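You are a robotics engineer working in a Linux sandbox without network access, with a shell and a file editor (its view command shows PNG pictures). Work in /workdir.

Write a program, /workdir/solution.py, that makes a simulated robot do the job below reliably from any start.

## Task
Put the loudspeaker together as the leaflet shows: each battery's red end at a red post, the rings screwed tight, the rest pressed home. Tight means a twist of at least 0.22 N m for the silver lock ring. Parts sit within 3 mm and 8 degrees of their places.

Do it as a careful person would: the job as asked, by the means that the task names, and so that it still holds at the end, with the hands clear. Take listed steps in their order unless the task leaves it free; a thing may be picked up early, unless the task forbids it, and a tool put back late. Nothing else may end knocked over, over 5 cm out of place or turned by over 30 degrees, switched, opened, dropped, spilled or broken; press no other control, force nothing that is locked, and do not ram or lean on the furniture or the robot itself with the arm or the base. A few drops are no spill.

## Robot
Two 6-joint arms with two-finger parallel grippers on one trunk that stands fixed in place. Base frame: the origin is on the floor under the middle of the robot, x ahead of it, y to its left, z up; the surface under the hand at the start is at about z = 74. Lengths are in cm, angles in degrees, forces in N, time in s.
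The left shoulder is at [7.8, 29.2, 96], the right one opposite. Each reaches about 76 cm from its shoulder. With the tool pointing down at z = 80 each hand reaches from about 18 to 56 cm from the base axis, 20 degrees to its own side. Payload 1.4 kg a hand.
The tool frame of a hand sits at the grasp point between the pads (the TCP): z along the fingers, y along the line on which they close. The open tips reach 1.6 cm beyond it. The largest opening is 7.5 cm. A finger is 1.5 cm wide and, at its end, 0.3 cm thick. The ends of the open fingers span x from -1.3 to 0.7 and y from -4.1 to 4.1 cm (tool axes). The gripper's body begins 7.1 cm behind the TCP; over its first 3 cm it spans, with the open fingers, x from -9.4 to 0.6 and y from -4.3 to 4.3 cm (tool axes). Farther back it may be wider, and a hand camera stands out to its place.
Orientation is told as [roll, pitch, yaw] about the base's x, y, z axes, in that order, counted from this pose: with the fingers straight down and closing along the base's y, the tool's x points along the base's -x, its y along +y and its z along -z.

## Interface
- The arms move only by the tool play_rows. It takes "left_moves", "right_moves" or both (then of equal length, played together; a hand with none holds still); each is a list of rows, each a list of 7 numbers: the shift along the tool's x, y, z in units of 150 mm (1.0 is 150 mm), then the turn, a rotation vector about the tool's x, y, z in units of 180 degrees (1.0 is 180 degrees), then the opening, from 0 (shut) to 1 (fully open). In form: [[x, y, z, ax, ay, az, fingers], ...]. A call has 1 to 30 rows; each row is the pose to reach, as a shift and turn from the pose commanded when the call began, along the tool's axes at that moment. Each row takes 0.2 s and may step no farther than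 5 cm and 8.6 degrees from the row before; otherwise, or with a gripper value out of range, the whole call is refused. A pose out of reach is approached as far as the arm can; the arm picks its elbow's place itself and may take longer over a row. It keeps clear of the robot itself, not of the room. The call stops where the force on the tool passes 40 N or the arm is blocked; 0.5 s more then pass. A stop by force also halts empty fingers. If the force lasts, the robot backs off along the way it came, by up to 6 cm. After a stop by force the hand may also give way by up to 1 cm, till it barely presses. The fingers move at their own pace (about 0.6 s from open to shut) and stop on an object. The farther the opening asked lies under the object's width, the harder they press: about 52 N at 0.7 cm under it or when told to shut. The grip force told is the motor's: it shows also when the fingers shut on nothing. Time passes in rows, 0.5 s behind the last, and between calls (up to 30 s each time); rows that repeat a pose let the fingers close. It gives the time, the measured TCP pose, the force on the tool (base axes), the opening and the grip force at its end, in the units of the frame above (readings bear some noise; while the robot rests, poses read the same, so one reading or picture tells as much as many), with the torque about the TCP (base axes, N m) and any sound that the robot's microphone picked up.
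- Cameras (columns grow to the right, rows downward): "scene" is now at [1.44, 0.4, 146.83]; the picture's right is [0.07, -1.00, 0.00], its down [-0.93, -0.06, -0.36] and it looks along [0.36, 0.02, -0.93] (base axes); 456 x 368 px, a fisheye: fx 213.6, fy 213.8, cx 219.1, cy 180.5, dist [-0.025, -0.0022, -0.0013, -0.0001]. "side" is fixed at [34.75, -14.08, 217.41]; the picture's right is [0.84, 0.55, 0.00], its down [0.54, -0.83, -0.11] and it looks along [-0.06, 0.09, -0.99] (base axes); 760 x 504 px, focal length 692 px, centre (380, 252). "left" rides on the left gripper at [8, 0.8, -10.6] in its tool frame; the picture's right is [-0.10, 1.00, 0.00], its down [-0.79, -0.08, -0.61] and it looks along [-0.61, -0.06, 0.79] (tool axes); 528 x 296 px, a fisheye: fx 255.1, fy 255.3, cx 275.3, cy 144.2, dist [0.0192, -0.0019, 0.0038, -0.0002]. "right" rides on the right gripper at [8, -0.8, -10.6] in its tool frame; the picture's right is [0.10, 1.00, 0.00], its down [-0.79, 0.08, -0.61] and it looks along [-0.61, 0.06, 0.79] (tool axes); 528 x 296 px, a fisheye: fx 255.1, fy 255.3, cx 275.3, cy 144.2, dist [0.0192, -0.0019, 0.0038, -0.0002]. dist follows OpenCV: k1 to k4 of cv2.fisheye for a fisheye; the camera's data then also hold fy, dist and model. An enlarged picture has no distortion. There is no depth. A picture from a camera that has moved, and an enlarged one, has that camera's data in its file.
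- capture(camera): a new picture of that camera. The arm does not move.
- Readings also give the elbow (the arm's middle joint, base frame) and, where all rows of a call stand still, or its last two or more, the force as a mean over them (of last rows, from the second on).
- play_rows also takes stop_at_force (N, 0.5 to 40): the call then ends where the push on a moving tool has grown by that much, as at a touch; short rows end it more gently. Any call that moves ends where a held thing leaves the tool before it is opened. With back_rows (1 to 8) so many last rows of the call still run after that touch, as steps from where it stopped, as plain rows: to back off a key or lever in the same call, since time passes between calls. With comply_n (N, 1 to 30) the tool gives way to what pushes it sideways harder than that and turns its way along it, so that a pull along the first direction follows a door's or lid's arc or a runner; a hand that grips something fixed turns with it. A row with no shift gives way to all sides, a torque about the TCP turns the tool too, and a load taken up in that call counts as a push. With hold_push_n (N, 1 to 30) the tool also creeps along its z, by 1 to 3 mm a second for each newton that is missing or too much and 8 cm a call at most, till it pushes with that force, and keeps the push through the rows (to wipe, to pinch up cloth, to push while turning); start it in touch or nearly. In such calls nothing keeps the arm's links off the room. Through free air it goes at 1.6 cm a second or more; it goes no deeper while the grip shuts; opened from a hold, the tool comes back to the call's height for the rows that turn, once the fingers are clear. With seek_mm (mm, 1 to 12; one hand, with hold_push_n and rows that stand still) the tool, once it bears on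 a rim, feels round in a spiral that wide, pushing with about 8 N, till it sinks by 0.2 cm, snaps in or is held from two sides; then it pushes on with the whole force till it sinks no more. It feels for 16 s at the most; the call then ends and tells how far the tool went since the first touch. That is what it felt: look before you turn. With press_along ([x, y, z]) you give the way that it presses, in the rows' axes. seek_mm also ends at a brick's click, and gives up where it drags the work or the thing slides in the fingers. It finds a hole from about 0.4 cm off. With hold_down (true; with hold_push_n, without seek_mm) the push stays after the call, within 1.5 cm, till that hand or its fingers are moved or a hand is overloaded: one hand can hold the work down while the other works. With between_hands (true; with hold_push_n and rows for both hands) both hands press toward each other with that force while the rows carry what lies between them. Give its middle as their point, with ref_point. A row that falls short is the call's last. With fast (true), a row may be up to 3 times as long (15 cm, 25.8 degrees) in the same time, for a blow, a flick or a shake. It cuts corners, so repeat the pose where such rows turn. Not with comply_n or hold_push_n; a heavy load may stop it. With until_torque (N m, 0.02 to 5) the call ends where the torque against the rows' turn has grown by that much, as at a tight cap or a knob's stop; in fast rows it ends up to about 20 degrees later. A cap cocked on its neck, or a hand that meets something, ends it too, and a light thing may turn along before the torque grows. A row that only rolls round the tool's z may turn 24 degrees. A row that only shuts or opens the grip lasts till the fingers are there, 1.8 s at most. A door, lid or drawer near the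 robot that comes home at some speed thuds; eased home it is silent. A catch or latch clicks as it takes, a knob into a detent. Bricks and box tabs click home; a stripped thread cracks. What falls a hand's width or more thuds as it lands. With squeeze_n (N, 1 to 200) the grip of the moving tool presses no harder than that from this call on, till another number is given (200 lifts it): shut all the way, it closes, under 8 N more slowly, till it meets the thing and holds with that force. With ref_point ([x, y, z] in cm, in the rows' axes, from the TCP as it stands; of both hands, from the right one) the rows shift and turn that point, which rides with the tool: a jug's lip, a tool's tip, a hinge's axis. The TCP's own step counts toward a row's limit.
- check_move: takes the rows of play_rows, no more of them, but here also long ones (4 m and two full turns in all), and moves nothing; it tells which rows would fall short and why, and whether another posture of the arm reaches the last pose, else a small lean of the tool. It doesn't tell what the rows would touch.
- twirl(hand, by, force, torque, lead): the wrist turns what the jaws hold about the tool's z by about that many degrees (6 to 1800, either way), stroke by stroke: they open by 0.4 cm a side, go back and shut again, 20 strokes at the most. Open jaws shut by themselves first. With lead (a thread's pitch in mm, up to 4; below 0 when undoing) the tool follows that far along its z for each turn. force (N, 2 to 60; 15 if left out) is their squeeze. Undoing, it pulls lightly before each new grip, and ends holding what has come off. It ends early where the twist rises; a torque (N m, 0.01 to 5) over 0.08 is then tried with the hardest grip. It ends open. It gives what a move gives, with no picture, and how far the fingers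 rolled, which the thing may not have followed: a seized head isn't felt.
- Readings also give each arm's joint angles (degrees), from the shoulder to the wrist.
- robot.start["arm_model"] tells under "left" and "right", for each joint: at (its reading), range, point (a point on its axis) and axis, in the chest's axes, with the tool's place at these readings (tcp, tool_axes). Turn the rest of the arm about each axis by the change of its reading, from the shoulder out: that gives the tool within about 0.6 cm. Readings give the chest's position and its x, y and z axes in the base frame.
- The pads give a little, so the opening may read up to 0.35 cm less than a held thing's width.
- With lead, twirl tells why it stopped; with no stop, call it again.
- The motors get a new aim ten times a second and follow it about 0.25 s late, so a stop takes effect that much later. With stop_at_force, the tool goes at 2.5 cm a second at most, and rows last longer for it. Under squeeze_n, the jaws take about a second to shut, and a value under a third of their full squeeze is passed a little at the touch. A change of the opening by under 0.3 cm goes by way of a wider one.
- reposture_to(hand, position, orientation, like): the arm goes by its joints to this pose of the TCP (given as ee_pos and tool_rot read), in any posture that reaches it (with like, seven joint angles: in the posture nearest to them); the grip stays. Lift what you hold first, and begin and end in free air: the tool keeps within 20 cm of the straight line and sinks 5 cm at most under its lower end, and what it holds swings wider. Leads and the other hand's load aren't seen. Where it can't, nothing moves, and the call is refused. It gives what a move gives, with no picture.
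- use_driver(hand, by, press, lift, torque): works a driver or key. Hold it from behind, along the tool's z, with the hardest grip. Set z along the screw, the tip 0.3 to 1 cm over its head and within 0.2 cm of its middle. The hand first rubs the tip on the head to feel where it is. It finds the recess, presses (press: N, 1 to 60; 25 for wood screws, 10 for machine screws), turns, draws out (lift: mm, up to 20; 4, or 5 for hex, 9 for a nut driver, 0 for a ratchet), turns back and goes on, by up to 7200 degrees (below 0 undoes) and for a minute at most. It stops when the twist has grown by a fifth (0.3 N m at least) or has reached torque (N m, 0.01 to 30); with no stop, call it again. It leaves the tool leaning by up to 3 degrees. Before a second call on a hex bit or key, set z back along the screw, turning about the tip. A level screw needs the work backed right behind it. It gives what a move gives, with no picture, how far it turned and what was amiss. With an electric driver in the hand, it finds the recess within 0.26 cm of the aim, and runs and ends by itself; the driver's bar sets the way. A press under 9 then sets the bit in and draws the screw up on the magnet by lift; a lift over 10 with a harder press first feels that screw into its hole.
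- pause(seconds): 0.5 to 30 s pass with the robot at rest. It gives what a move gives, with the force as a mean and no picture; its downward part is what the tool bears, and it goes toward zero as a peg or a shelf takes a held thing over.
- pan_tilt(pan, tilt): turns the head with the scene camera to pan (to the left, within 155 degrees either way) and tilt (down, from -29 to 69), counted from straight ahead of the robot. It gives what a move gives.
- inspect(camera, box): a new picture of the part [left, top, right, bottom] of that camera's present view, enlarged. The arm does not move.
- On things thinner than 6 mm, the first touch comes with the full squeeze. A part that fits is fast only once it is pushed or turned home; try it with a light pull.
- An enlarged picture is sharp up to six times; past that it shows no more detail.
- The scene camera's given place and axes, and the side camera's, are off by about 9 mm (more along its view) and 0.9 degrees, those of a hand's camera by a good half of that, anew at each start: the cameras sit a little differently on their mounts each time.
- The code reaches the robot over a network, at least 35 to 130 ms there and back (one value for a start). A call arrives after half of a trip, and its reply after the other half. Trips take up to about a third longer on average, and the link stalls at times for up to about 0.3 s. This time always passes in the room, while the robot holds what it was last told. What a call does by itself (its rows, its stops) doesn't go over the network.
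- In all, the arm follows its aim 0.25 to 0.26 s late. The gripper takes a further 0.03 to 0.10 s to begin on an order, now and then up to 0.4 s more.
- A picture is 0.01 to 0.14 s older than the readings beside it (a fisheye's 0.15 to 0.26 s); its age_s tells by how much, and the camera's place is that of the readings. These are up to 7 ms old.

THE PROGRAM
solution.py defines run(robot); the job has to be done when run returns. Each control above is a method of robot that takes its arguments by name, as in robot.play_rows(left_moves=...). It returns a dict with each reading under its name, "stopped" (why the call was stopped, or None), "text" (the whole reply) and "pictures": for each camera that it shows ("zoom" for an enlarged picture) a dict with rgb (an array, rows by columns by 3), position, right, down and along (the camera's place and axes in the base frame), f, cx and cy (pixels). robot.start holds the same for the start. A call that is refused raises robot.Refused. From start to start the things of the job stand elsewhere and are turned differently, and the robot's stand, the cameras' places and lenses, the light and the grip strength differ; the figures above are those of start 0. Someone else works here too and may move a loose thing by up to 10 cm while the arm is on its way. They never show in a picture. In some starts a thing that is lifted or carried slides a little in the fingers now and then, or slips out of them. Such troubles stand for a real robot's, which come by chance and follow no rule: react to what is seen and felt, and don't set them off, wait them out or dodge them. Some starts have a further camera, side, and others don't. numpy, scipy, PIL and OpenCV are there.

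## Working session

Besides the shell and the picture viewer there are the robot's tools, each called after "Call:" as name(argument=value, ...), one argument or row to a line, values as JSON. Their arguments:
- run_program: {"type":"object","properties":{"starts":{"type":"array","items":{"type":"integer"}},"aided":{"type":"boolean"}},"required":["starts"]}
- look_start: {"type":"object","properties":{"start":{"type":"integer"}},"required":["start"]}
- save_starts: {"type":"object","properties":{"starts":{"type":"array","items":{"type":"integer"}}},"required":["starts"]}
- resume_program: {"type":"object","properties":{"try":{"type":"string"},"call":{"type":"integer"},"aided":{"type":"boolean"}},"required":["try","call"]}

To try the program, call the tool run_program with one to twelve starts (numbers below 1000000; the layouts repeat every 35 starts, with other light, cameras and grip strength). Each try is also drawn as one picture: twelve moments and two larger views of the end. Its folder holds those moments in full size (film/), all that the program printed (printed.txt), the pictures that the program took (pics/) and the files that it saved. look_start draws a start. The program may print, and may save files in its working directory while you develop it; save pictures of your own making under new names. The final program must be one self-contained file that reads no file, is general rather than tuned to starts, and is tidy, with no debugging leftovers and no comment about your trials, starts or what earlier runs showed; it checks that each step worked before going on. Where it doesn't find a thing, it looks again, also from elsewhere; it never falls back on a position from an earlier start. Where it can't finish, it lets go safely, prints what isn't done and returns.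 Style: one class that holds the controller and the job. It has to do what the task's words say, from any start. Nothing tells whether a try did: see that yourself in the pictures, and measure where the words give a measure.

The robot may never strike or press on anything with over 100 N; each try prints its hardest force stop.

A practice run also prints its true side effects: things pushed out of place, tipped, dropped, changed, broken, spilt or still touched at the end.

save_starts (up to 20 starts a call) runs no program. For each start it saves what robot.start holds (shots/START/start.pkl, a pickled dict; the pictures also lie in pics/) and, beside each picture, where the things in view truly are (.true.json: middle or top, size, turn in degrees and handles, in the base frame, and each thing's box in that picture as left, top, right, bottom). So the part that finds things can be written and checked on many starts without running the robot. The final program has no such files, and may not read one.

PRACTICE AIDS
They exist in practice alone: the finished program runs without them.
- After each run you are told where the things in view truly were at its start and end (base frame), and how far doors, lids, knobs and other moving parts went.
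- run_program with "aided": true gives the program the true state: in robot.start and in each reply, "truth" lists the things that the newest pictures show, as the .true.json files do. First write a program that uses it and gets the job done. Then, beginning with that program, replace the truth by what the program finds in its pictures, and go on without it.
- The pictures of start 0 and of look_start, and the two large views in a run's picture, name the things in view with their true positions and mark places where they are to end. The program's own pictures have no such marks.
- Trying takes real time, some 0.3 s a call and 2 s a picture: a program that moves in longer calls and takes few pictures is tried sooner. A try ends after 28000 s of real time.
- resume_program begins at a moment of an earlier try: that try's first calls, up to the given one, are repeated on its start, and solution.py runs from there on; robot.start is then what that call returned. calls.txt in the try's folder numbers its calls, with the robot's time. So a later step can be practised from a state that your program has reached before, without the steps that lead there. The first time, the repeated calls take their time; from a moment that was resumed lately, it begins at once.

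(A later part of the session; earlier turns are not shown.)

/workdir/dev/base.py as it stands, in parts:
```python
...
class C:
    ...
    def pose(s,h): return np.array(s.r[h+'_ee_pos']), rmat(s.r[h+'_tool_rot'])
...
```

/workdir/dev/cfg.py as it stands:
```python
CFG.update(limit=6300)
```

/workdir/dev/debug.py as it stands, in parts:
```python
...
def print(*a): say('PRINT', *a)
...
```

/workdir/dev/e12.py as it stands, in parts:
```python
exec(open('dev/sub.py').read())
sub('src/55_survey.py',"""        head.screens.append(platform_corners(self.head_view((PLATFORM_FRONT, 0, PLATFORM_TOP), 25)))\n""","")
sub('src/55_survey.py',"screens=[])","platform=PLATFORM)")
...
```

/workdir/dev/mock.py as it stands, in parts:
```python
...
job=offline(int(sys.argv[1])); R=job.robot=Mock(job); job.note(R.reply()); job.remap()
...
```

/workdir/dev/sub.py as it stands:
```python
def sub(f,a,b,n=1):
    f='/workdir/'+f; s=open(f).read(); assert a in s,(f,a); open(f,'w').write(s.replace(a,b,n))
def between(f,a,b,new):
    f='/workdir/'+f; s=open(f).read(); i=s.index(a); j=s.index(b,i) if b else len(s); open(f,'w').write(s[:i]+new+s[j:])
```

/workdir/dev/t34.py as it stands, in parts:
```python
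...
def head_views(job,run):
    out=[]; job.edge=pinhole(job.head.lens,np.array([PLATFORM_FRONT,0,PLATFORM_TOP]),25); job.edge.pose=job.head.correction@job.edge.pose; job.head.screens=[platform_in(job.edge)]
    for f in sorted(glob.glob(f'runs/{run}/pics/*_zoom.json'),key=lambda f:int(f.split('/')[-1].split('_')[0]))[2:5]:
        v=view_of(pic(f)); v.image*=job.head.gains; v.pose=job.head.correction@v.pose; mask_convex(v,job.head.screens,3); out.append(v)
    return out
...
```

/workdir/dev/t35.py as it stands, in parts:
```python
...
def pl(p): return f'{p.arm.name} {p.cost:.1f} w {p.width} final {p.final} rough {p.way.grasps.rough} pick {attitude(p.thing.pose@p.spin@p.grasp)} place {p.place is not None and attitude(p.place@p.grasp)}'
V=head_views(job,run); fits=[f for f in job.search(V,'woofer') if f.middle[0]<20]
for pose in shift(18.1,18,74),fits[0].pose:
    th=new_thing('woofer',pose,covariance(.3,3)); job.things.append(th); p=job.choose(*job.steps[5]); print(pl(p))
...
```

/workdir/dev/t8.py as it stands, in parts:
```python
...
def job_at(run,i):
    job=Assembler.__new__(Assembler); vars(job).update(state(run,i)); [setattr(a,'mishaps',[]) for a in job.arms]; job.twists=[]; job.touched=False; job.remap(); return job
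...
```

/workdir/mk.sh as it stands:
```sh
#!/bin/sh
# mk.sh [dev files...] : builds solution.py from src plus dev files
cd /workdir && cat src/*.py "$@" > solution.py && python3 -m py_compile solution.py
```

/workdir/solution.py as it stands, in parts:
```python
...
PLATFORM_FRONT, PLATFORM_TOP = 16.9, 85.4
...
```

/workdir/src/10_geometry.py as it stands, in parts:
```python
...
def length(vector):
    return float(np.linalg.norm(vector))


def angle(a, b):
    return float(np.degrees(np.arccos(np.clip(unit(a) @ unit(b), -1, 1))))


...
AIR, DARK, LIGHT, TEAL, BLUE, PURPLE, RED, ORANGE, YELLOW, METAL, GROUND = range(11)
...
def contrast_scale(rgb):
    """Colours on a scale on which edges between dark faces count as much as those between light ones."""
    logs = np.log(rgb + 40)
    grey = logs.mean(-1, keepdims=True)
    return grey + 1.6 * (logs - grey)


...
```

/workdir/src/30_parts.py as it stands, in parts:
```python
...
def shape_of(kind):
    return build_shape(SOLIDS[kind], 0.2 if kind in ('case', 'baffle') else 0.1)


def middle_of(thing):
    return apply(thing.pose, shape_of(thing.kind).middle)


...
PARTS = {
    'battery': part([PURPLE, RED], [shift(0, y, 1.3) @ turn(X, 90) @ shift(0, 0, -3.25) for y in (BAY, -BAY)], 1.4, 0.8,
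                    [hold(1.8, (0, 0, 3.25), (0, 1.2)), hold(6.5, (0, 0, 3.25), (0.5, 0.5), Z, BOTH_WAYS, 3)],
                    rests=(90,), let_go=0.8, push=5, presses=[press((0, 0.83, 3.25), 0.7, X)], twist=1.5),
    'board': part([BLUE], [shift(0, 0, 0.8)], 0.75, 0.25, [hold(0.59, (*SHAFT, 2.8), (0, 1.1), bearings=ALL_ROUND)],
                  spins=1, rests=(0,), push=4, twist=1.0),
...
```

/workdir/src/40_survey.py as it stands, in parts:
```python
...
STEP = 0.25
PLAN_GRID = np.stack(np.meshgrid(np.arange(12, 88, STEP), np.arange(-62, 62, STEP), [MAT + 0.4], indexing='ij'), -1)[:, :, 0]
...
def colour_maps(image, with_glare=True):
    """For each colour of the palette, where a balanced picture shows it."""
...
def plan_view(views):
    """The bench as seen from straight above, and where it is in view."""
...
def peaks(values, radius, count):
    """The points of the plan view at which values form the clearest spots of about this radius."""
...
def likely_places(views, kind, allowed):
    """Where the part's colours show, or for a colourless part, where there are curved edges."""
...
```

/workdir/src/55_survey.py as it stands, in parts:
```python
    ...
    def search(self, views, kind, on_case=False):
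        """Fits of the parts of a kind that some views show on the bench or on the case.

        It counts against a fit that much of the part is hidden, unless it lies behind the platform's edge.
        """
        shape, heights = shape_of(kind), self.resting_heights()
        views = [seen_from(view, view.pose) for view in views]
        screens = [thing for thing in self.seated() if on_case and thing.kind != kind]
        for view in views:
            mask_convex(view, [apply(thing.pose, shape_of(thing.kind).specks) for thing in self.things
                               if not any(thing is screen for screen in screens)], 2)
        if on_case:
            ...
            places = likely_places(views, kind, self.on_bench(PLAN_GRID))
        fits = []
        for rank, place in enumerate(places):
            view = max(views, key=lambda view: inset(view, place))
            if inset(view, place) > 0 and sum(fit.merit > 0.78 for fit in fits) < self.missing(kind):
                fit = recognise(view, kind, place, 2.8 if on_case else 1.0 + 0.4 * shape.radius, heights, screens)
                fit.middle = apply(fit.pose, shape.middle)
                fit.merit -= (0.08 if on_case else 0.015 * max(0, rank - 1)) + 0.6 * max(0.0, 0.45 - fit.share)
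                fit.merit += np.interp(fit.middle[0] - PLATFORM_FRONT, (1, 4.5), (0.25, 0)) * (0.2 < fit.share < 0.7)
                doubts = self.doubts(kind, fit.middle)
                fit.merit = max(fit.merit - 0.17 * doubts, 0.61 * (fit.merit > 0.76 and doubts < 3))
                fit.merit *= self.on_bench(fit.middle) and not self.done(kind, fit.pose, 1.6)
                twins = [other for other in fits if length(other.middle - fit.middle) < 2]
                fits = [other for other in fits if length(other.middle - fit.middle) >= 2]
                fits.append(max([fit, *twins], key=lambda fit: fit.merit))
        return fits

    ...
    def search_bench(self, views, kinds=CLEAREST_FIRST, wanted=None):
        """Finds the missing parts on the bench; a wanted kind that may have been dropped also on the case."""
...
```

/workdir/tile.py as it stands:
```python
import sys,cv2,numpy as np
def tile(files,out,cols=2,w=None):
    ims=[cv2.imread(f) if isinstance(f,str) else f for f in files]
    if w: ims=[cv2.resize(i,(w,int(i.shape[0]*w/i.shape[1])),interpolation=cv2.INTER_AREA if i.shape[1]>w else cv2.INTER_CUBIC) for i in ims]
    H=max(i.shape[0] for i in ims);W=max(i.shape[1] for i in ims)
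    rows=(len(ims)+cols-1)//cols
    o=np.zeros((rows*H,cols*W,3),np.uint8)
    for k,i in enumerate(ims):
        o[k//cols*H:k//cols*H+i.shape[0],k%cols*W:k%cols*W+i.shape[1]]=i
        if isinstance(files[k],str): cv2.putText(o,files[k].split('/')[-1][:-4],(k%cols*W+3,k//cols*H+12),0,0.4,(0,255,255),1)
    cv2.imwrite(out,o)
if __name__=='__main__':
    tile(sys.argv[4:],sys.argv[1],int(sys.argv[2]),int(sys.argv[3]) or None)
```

```bash
cd /workdir; export OMP_NUM_THREADS=1 OPENBLAS_NUM_THREADS=1; cat > dev/e14.py <<'EOF'
exec(open('dev/sub.py').read())
between('src/40_survey.py',"def likely_places","def leaflet_foot",'''def likely_places(views, kind, allowed):
    """Where the part's colours show, or for a colourless part, where there are curved edges.

    The clearest place along the platform's edge is among the first, since only a sliver of a part may show there.
    """
    image, seen = plan_view(views)
    marks, radius = PARTS[kind].marks, shape_of(kind).radius
    if marks:
        raw = sum(colour_maps(image, False)[mark].clip(0) * (0.3 if mark == DARK else 1) for mark in marks)
        values = ndimage.median_filter(raw, min(9, int(0.55 * radius / STEP)))
    else:
        raw = values = np.sqrt(cv2.cornerMinEigenVal(contrast_scale(image).mean(2), 5).clip(0))
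        seen = ndimage.binary_erosion(seen, iterations=4)
    places = peaks(values * seen * allowed, 0.7 * radius, 10)
    slivers = peaks(raw * seen * allowed * (PLAN_GRID[..., 0] < PLATFORM_FRONT + 3.3), 0.5 * radius, 1)
    return places[:3] + [place - 0.4 * radius * X for place in slivers] + places[3:]


''')
EOF
python3 dev/e14.py; sed -i "s|^for pose in shift(18.1,18,74)|print([(f.middle,f.merit,angle(f.pose[:3,2],Z)) for f in fits])\nfor pose in shift(18.1,18,74)|" dev/t35.py; timeout 500 python3 dev/t35.py
```

```text
[]
Traceback (most recent call last):
  File "/workdir/dev/t35.py", line 6, in <module>
    for pose in shift(18.1,18,74),fits[0].pose:
                                  ~~~~^^^
IndexError: list index out of range
```

```bash
cd /workdir; export OMP_NUM_THREADS=1 OPENBLAS_NUM_THREADS=1; sed -i "s|^V=head_views(job,run); fits=\[f for f in job.search|j0=job_at(run,0); j0.things=[t for t in j0.things if t.kind!='woofer']; V=head_views(j0,run); fits=[f for f in j0.search|" dev/t35.py; timeout 550 python3 dev/t35.py
```

```text
[(array([18.47, 18.  , 75.64]), np.float64(0.7555576688801227), 21.477666115639078), (array([18.28, 21.86, 75.34]), np.float64(0.2768589978914292), 1.889775372769414)]
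left 25.0 w 4.7 final True rough False pick lean -6 roll 0 yaw -0 place lean -6 roll 0 yaw 40
[18.27 18.   82.68] [23.98 18.   82.68] [17.01 18.47 93.58]
left 32.3 w 4.7 final True rough False pick lean -9 roll 2 yaw 0 place lean -30 roll 0 yaw 60
[18.25 17.91 82.98] [23.09 17.91 82.98] [16.63 17.96 94.2 ]
023_start20
023_start21 | #239 t2 14.3(5.0) vs t178 1.2(-5.0)
023_start22 | #182 t4 13.5(5.0) vs t176 0.6(-5.0)
023_start23 | #199 t1 14.2(5.0) vs t180 0.5(-5.0)
023_start24 | #182 t3 12.7(5.0) vs t176 0.2(-5.0)
023_start25 | #208 t1 14.2(5.0) vs t179 0.7(-5.0)
023_start26 | #210 t178 10.3(5.0) vs t2 1.7(-5.0) | #211 t179 10.1(5.0) vs t2 -0.2(-5.0) | #247 t179 10.8(5.0) vs t2 1.7(-5.0) | #248 t179 10.9(5.0) vs t2 1.6(-5.0) | #249 t178 10.4(5.0) vs t2 0.9(-5.0) | #281 t178 11.2(5.0) vs t2 1.8(-5.0) | #282 t178 10.7(5.0) vs t1 1.3(-5.0) | #283 t178 9.9(5.0) vs t2 0.7(-5.0) | #315 t178 11.0(5.0) vs t2 1.9(-5.0) | #316 t178 10.6(5.0) vs t2 1.2(-5.0) | #317 t178 11.7(5.0) vs t3 0.4(-5.0) | #318 t178 11.5(5.0) vs t4 -0.2(-5.0) | #320 t90 7.8(0.0) vs t88 4.8(0.0) | #321 t91 5.9(0.0) vs t89 4.5(0.0) | #322 t91 6.9(0.0) vs t90 4.7(0.0)
023_start27 | #228 t1 13.8(5.0) vs t179 0.6(-5.0)
023_start28 | #279 t3 10.3(5.0) vs t176 -2.5(-5.0)
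023_start29 | #220 t90 6.6(0.0) vs t94 4.9(0.0) | #221 t91 6.7(0.0) vs t94 5.0(0.0) | #222 t88 5.5(0.0) vs t92 5.2(0.0)
023_start30 | #293 t179 -5.7(-5.0) vs t0 4.8(5.0)
023_start31 | #226 t1 13.7(5.0) vs t179 1.1(-5.0)
```

```bash
cd /workdir; export OMP_NUM_THREADS=1 OPENBLAS_NUM_THREADS=1; L=""; for d in runs/023_*; do n=$(awk '/STEP 2 board/{f=1} f&&/fix_on_kit/{print $4; exit}' $d/log.txt | tr -d '#'); L="$L $d/f$(printf %03d $n).jpg"; echo -n "${d: -2}: "; grep -B1 "tighten True" $d/log.txt | grep turn_ring | sed 's/.*twist \([-0-9.]*\) F.* M \[\(.*\)\].*/twist \1 M[\2]/' | tr '\n' ' '; echo " snaps $(grep -c 'heard.*snap' $d/log.txt) pops $(grep -c 'heard.*pop' $d/log.txt) $(grep -c 'not heard' $d/log.txt)"; done; python3 tile.py v.png 4 380 $L
```

```text
20:  snaps 3 pops 0 0
21: twist 0.46 M[0.2, 0.14, 0.54] twist 0.51 M[0.12, -0.08, 0.48]  snaps 11 pops 0 0
22: twist 0.58 M[0.17, 0.15, 0.57] twist 0.51 M[0.04, 0.2, 0.56]  snaps 11 pops 0 0
23: twist 0.50 M[-0.02, -0.09, 0.5] twist 0.44 M[-0.04, 0.21, 0.54]  snaps 11 pops 0 0
24: twist 0.56 M[0.19, 0.23, 0.6] twist 0.54 M[-0.01, 0.21, 0.57]  snaps 11 pops 0 0
25: twist 0.45 M[0.0, 0.21, 0.47] twist 0.62 M[0.05, 0.22, 0.63]  snaps 12 pops 1 0
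26: twist 0.55 M[0.36, 0.19, 0.73] twist 0.58 M[0.02, 0.28, 0.68]  snaps 11 pops 0 0
27: twist 0.46 M[-0.03, 0.2, 0.54] twist 0.49 M[0.11, 0.0, 0.52]  snaps 11 pops 0 0
28: twist 0.63 M[-0.12, 0.27, 0.69] twist 0.51 M[-0.01, 0.2, 0.52]  snaps 12 pops 1 0
29: twist 0.47 M[0.26, 0.15, 0.63] twist 0.58 M[-0.09, 0.2, 0.65]  snaps 11 pops 0 0
30: twist 0.52 M[0.17, 0.21, 0.74] twist 0.57 M[0.09, -0.02, 0.7]  snaps 11 pops 0 0
31: twist 0.50 M[0.26, 0.23, 0.64] twist 0.55 M[0.01, 0.19, 0.57]  snaps 11 pops 0 0
```

View /workdir/v.png

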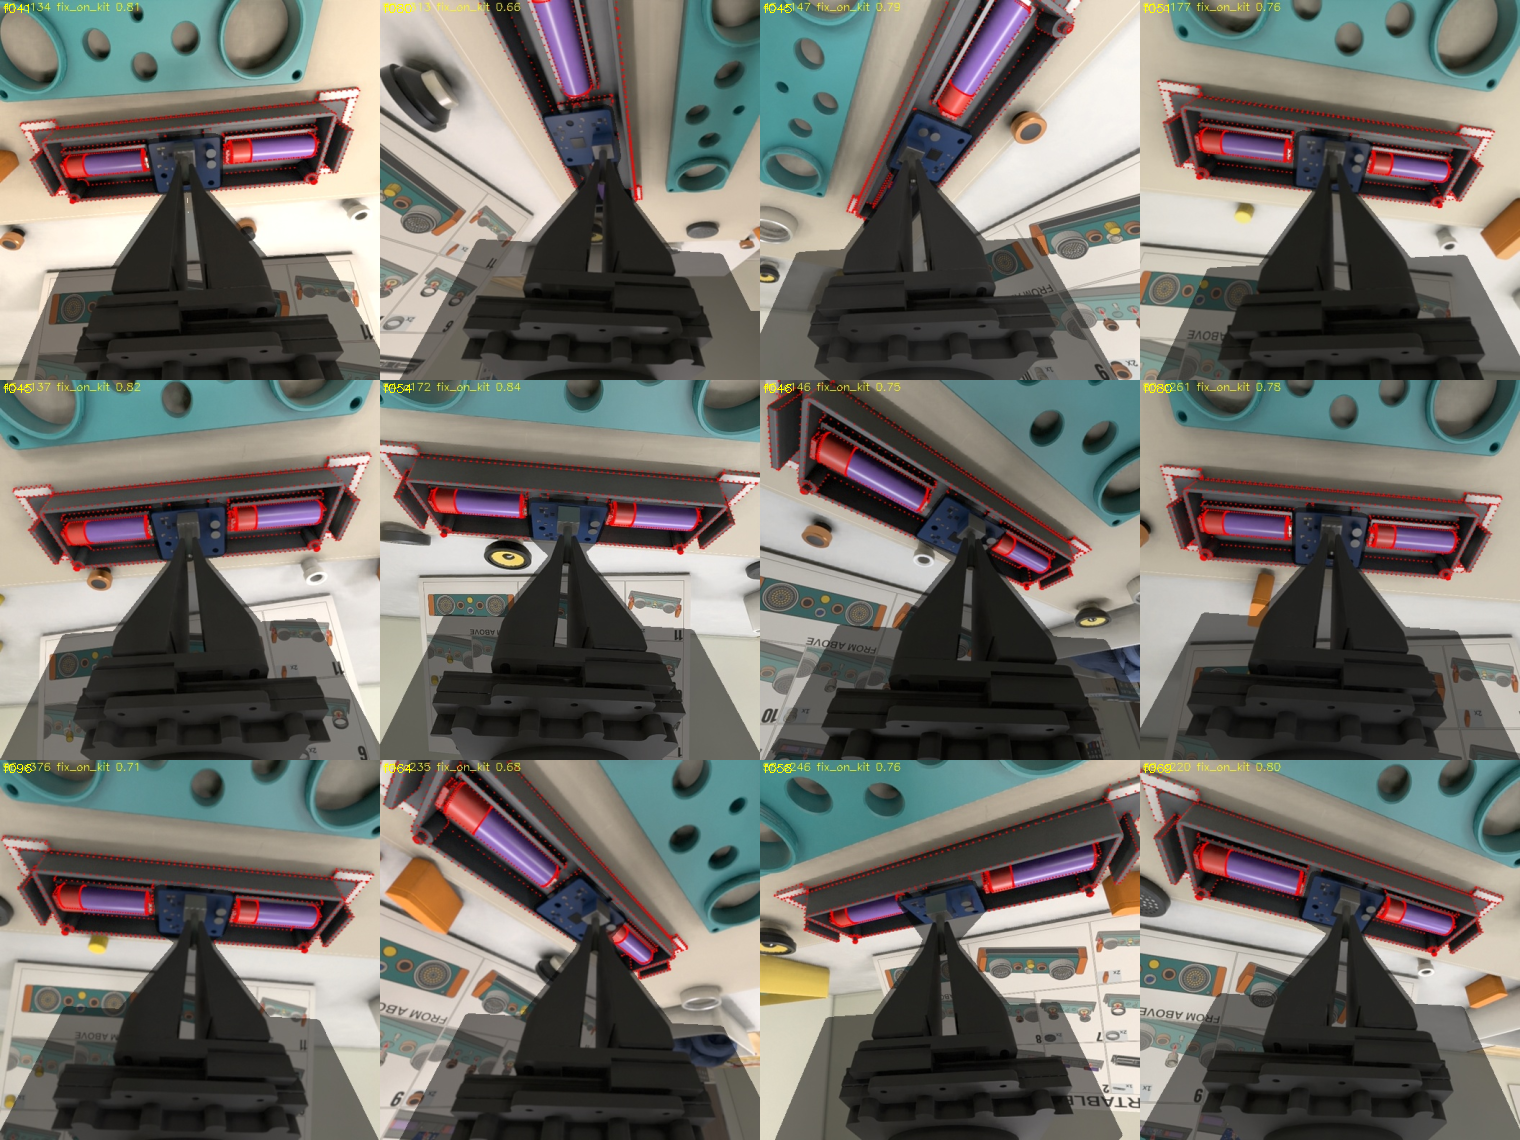

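```bash
cd /workdir; export OMP_NUM_THREADS=1 OPENBLAS_NUM_THREADS=1; cat > dev/t36.py <<'EOF'
exec(open('dev/t34.py').read().split("if __name__==")[0])
for s in sys.argv[1:]:
    run='023_start'+s; job=job_at(run,0); old=job.things; job.things=[job.case]; V=head_views(job,run); t=time.time(); job.search_bench(V); out=[]
    for th in job.things[1:]:
        o=min((o for o in old if o.kind==th.kind),key=lambda o:length(middle_of(o)-middle_of(th)))
        if length(middle_of(o)-middle_of(th))>.5 or angle(o.pose[:3,2],th.pose[:3,2])>15: out.append(f'{th.kind} {middle_of(th).round(1)} t{angle(th.pose[:3,2],Z):.0f} was {middle_of(o).round(1)} t{angle(o.pose[:3,2],Z):.0f}')
    print(s,len(job.things)-1,f'{time.time()-t:.0f}s',*out,sep=' | ',flush=True)
EOF
(timeout 500 python3 dev/t36.py 20 21 22 23 > /tmp/a.txt 2>&1 &  timeout 500 python3 dev/t36.py 26 27 29 > /tmp/b.txt 2>&1; wait); cat /tmp/a.txt /tmp/b.txt; ./mk.sh dev/debug.py dev/cfg.py; head -20 dev/mock.py
```

```text
20 | 16 | 29s | woofer [18.2 18.1 75.5] t7 was [30.2 39.4 76.4] t0 | tube [19.9 39.2 75. ] t77 was [51.4 28.  75.1] t0
21 | 16 | 32s
22 | 16 | 20s
23 | 16 | 17s
26 | 16 | 25s
27 | 16 | 28s
29 | 16 | 26s
"""Smoke test: ideal kinematic robot, recorded picture for every look."""
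exec(open('dev/inhand.py').read())
import traceback
D=[(0,0,0,make_view(cv2.imread(f)[...,::-1].astype(np.float32),900,(264,264),np.eye(4))) for f in sorted(glob.glob('runs/021_start40/f1?0.jpg'))]
class Mock:
    class Refused(Exception): pass
    def __init__(s,job): s.job=job; s.pose={a.name:a.command for a in job.arms}; s.w={a.name:7.5 for a in job.arms}; s.t=0; s.heard=None; s.grip=0; s.n=0
    def reply(s):
        r=dict(t=s.t,stopped=None,text='',heard=s.heard); s.heard=None
        for h,p in s.pose.items():
            j=solve_joints(h,p); sd=SIDES[h]
            r[h+'_ee_pos']=p[:3,3]; r[h+'_tool_rot']=Rotation.from_matrix((p@TOOL_DOWN)[:3,:3]).as_euler('xyz',degrees=True); r[h+'_width']=s.w[h]
            r[h+'_joint angles']=[-sd*j[0],j[1],0,j[2]+90,j[3]+90,sd*j[4]+90,sd*j[5]]
        return r
    def play_rows(s,**k):
        h='left' if 'left_moves' in k else 'right'; rows=np.array(k[h+'_moves']); assert len(rows)<=30 and np.isfinite(rows).all()
        st=np.diff(np.vstack([np.zeros(7),rows]),axis=0); assert np.linalg.norm(st[:,:3],axis=1).max()*15<=5 and np.linalg.norm(st[:,3:6],axis=1).max()*180<=8.61
        s.pose[h]=s.pose[h]@twist(rows[-1,:6]*ROW_UNITS); s.w[h]=max(rows[-1,6]*7.5,s.grip); s.t+=.2*len(rows)+.5; s.n+=1
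        return s.reply()
    def reposture_to(s,**k): return s.reply()
```

```bash
cd /workdir; export OMP_NUM_THREADS=1 OPENBLAS_NUM_THREADS=1; cat > dev/e15.py <<'EOF'
exec(open('dev/sub.py').read())
sub('src/55_survey.py',"""                fit.merit += np.interp(fit.middle[0] - PLATFORM_FRONT, (1, 4.5), (0.25, 0)) * (0.2 < fit.share < 0.7)
""","""                if PARTS[kind].marks and fit.middle[0] < PLATFORM_FRONT + 3 and 0.2 < fit.share < 0.7:
                    fit.merit += np.clip(0.62 - fit.merit, 0, 0.2)
""")
sub('src/55_survey.py',"It counts against a fit that much of the part is hidden, unless it lies behind the platform's edge.","It counts against a fit that much of the part is hidden, but less so behind the platform's edge.")
EOF
python3 dev/e15.py; (timeout 400 python3 dev/t36.py 20 22 > /tmp/a.txt 2>&1 & timeout 400 python3 dev/mock.py 2 s > /tmp/b.txt 2>&1; wait); cat /tmp/a.txt; grep -v "not snapped\|not heard" /tmp/b.txt | tail -22 | cut -c1-160; ./mk.sh dev/debug.py dev/cfg.py
```

```text
20 | 16 | 36s | woofer [18.5 18.  75.6] t21 was [30.2 39.4 76.4] t0
22 | 16 | 23s
Setback: test.
baffle 259 443 2
board 260 447 0
baffle 297 503 1
woofer 318 538 2
woofer 345 588 1
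  setback Setback('test')
Setback: test.
ring 384 652 2
woofer 385 656 1
ring 412 698 1
ring 441 744 1
grille 473 799 2
grille 497 839 1
  setback Misplaced('the tweeter is not in its place')
Setback: the tweeter is not in its place.
tweeter 697 1181 11
tweeter 858 1464 9
tube 1007 1707 7
knob 1037 1756 1
bumper 1072 1812 2
bumper 1107 1867 1
```

```bash
cd /workdir; echo "CFG.update(limit=5700)" > dev/cfg.py; ./mk.sh dev/debug.py dev/cfg.py; rm -rf dev/old/src_024; cp -r src dev/old/src_024
```

```text
(no output)
```

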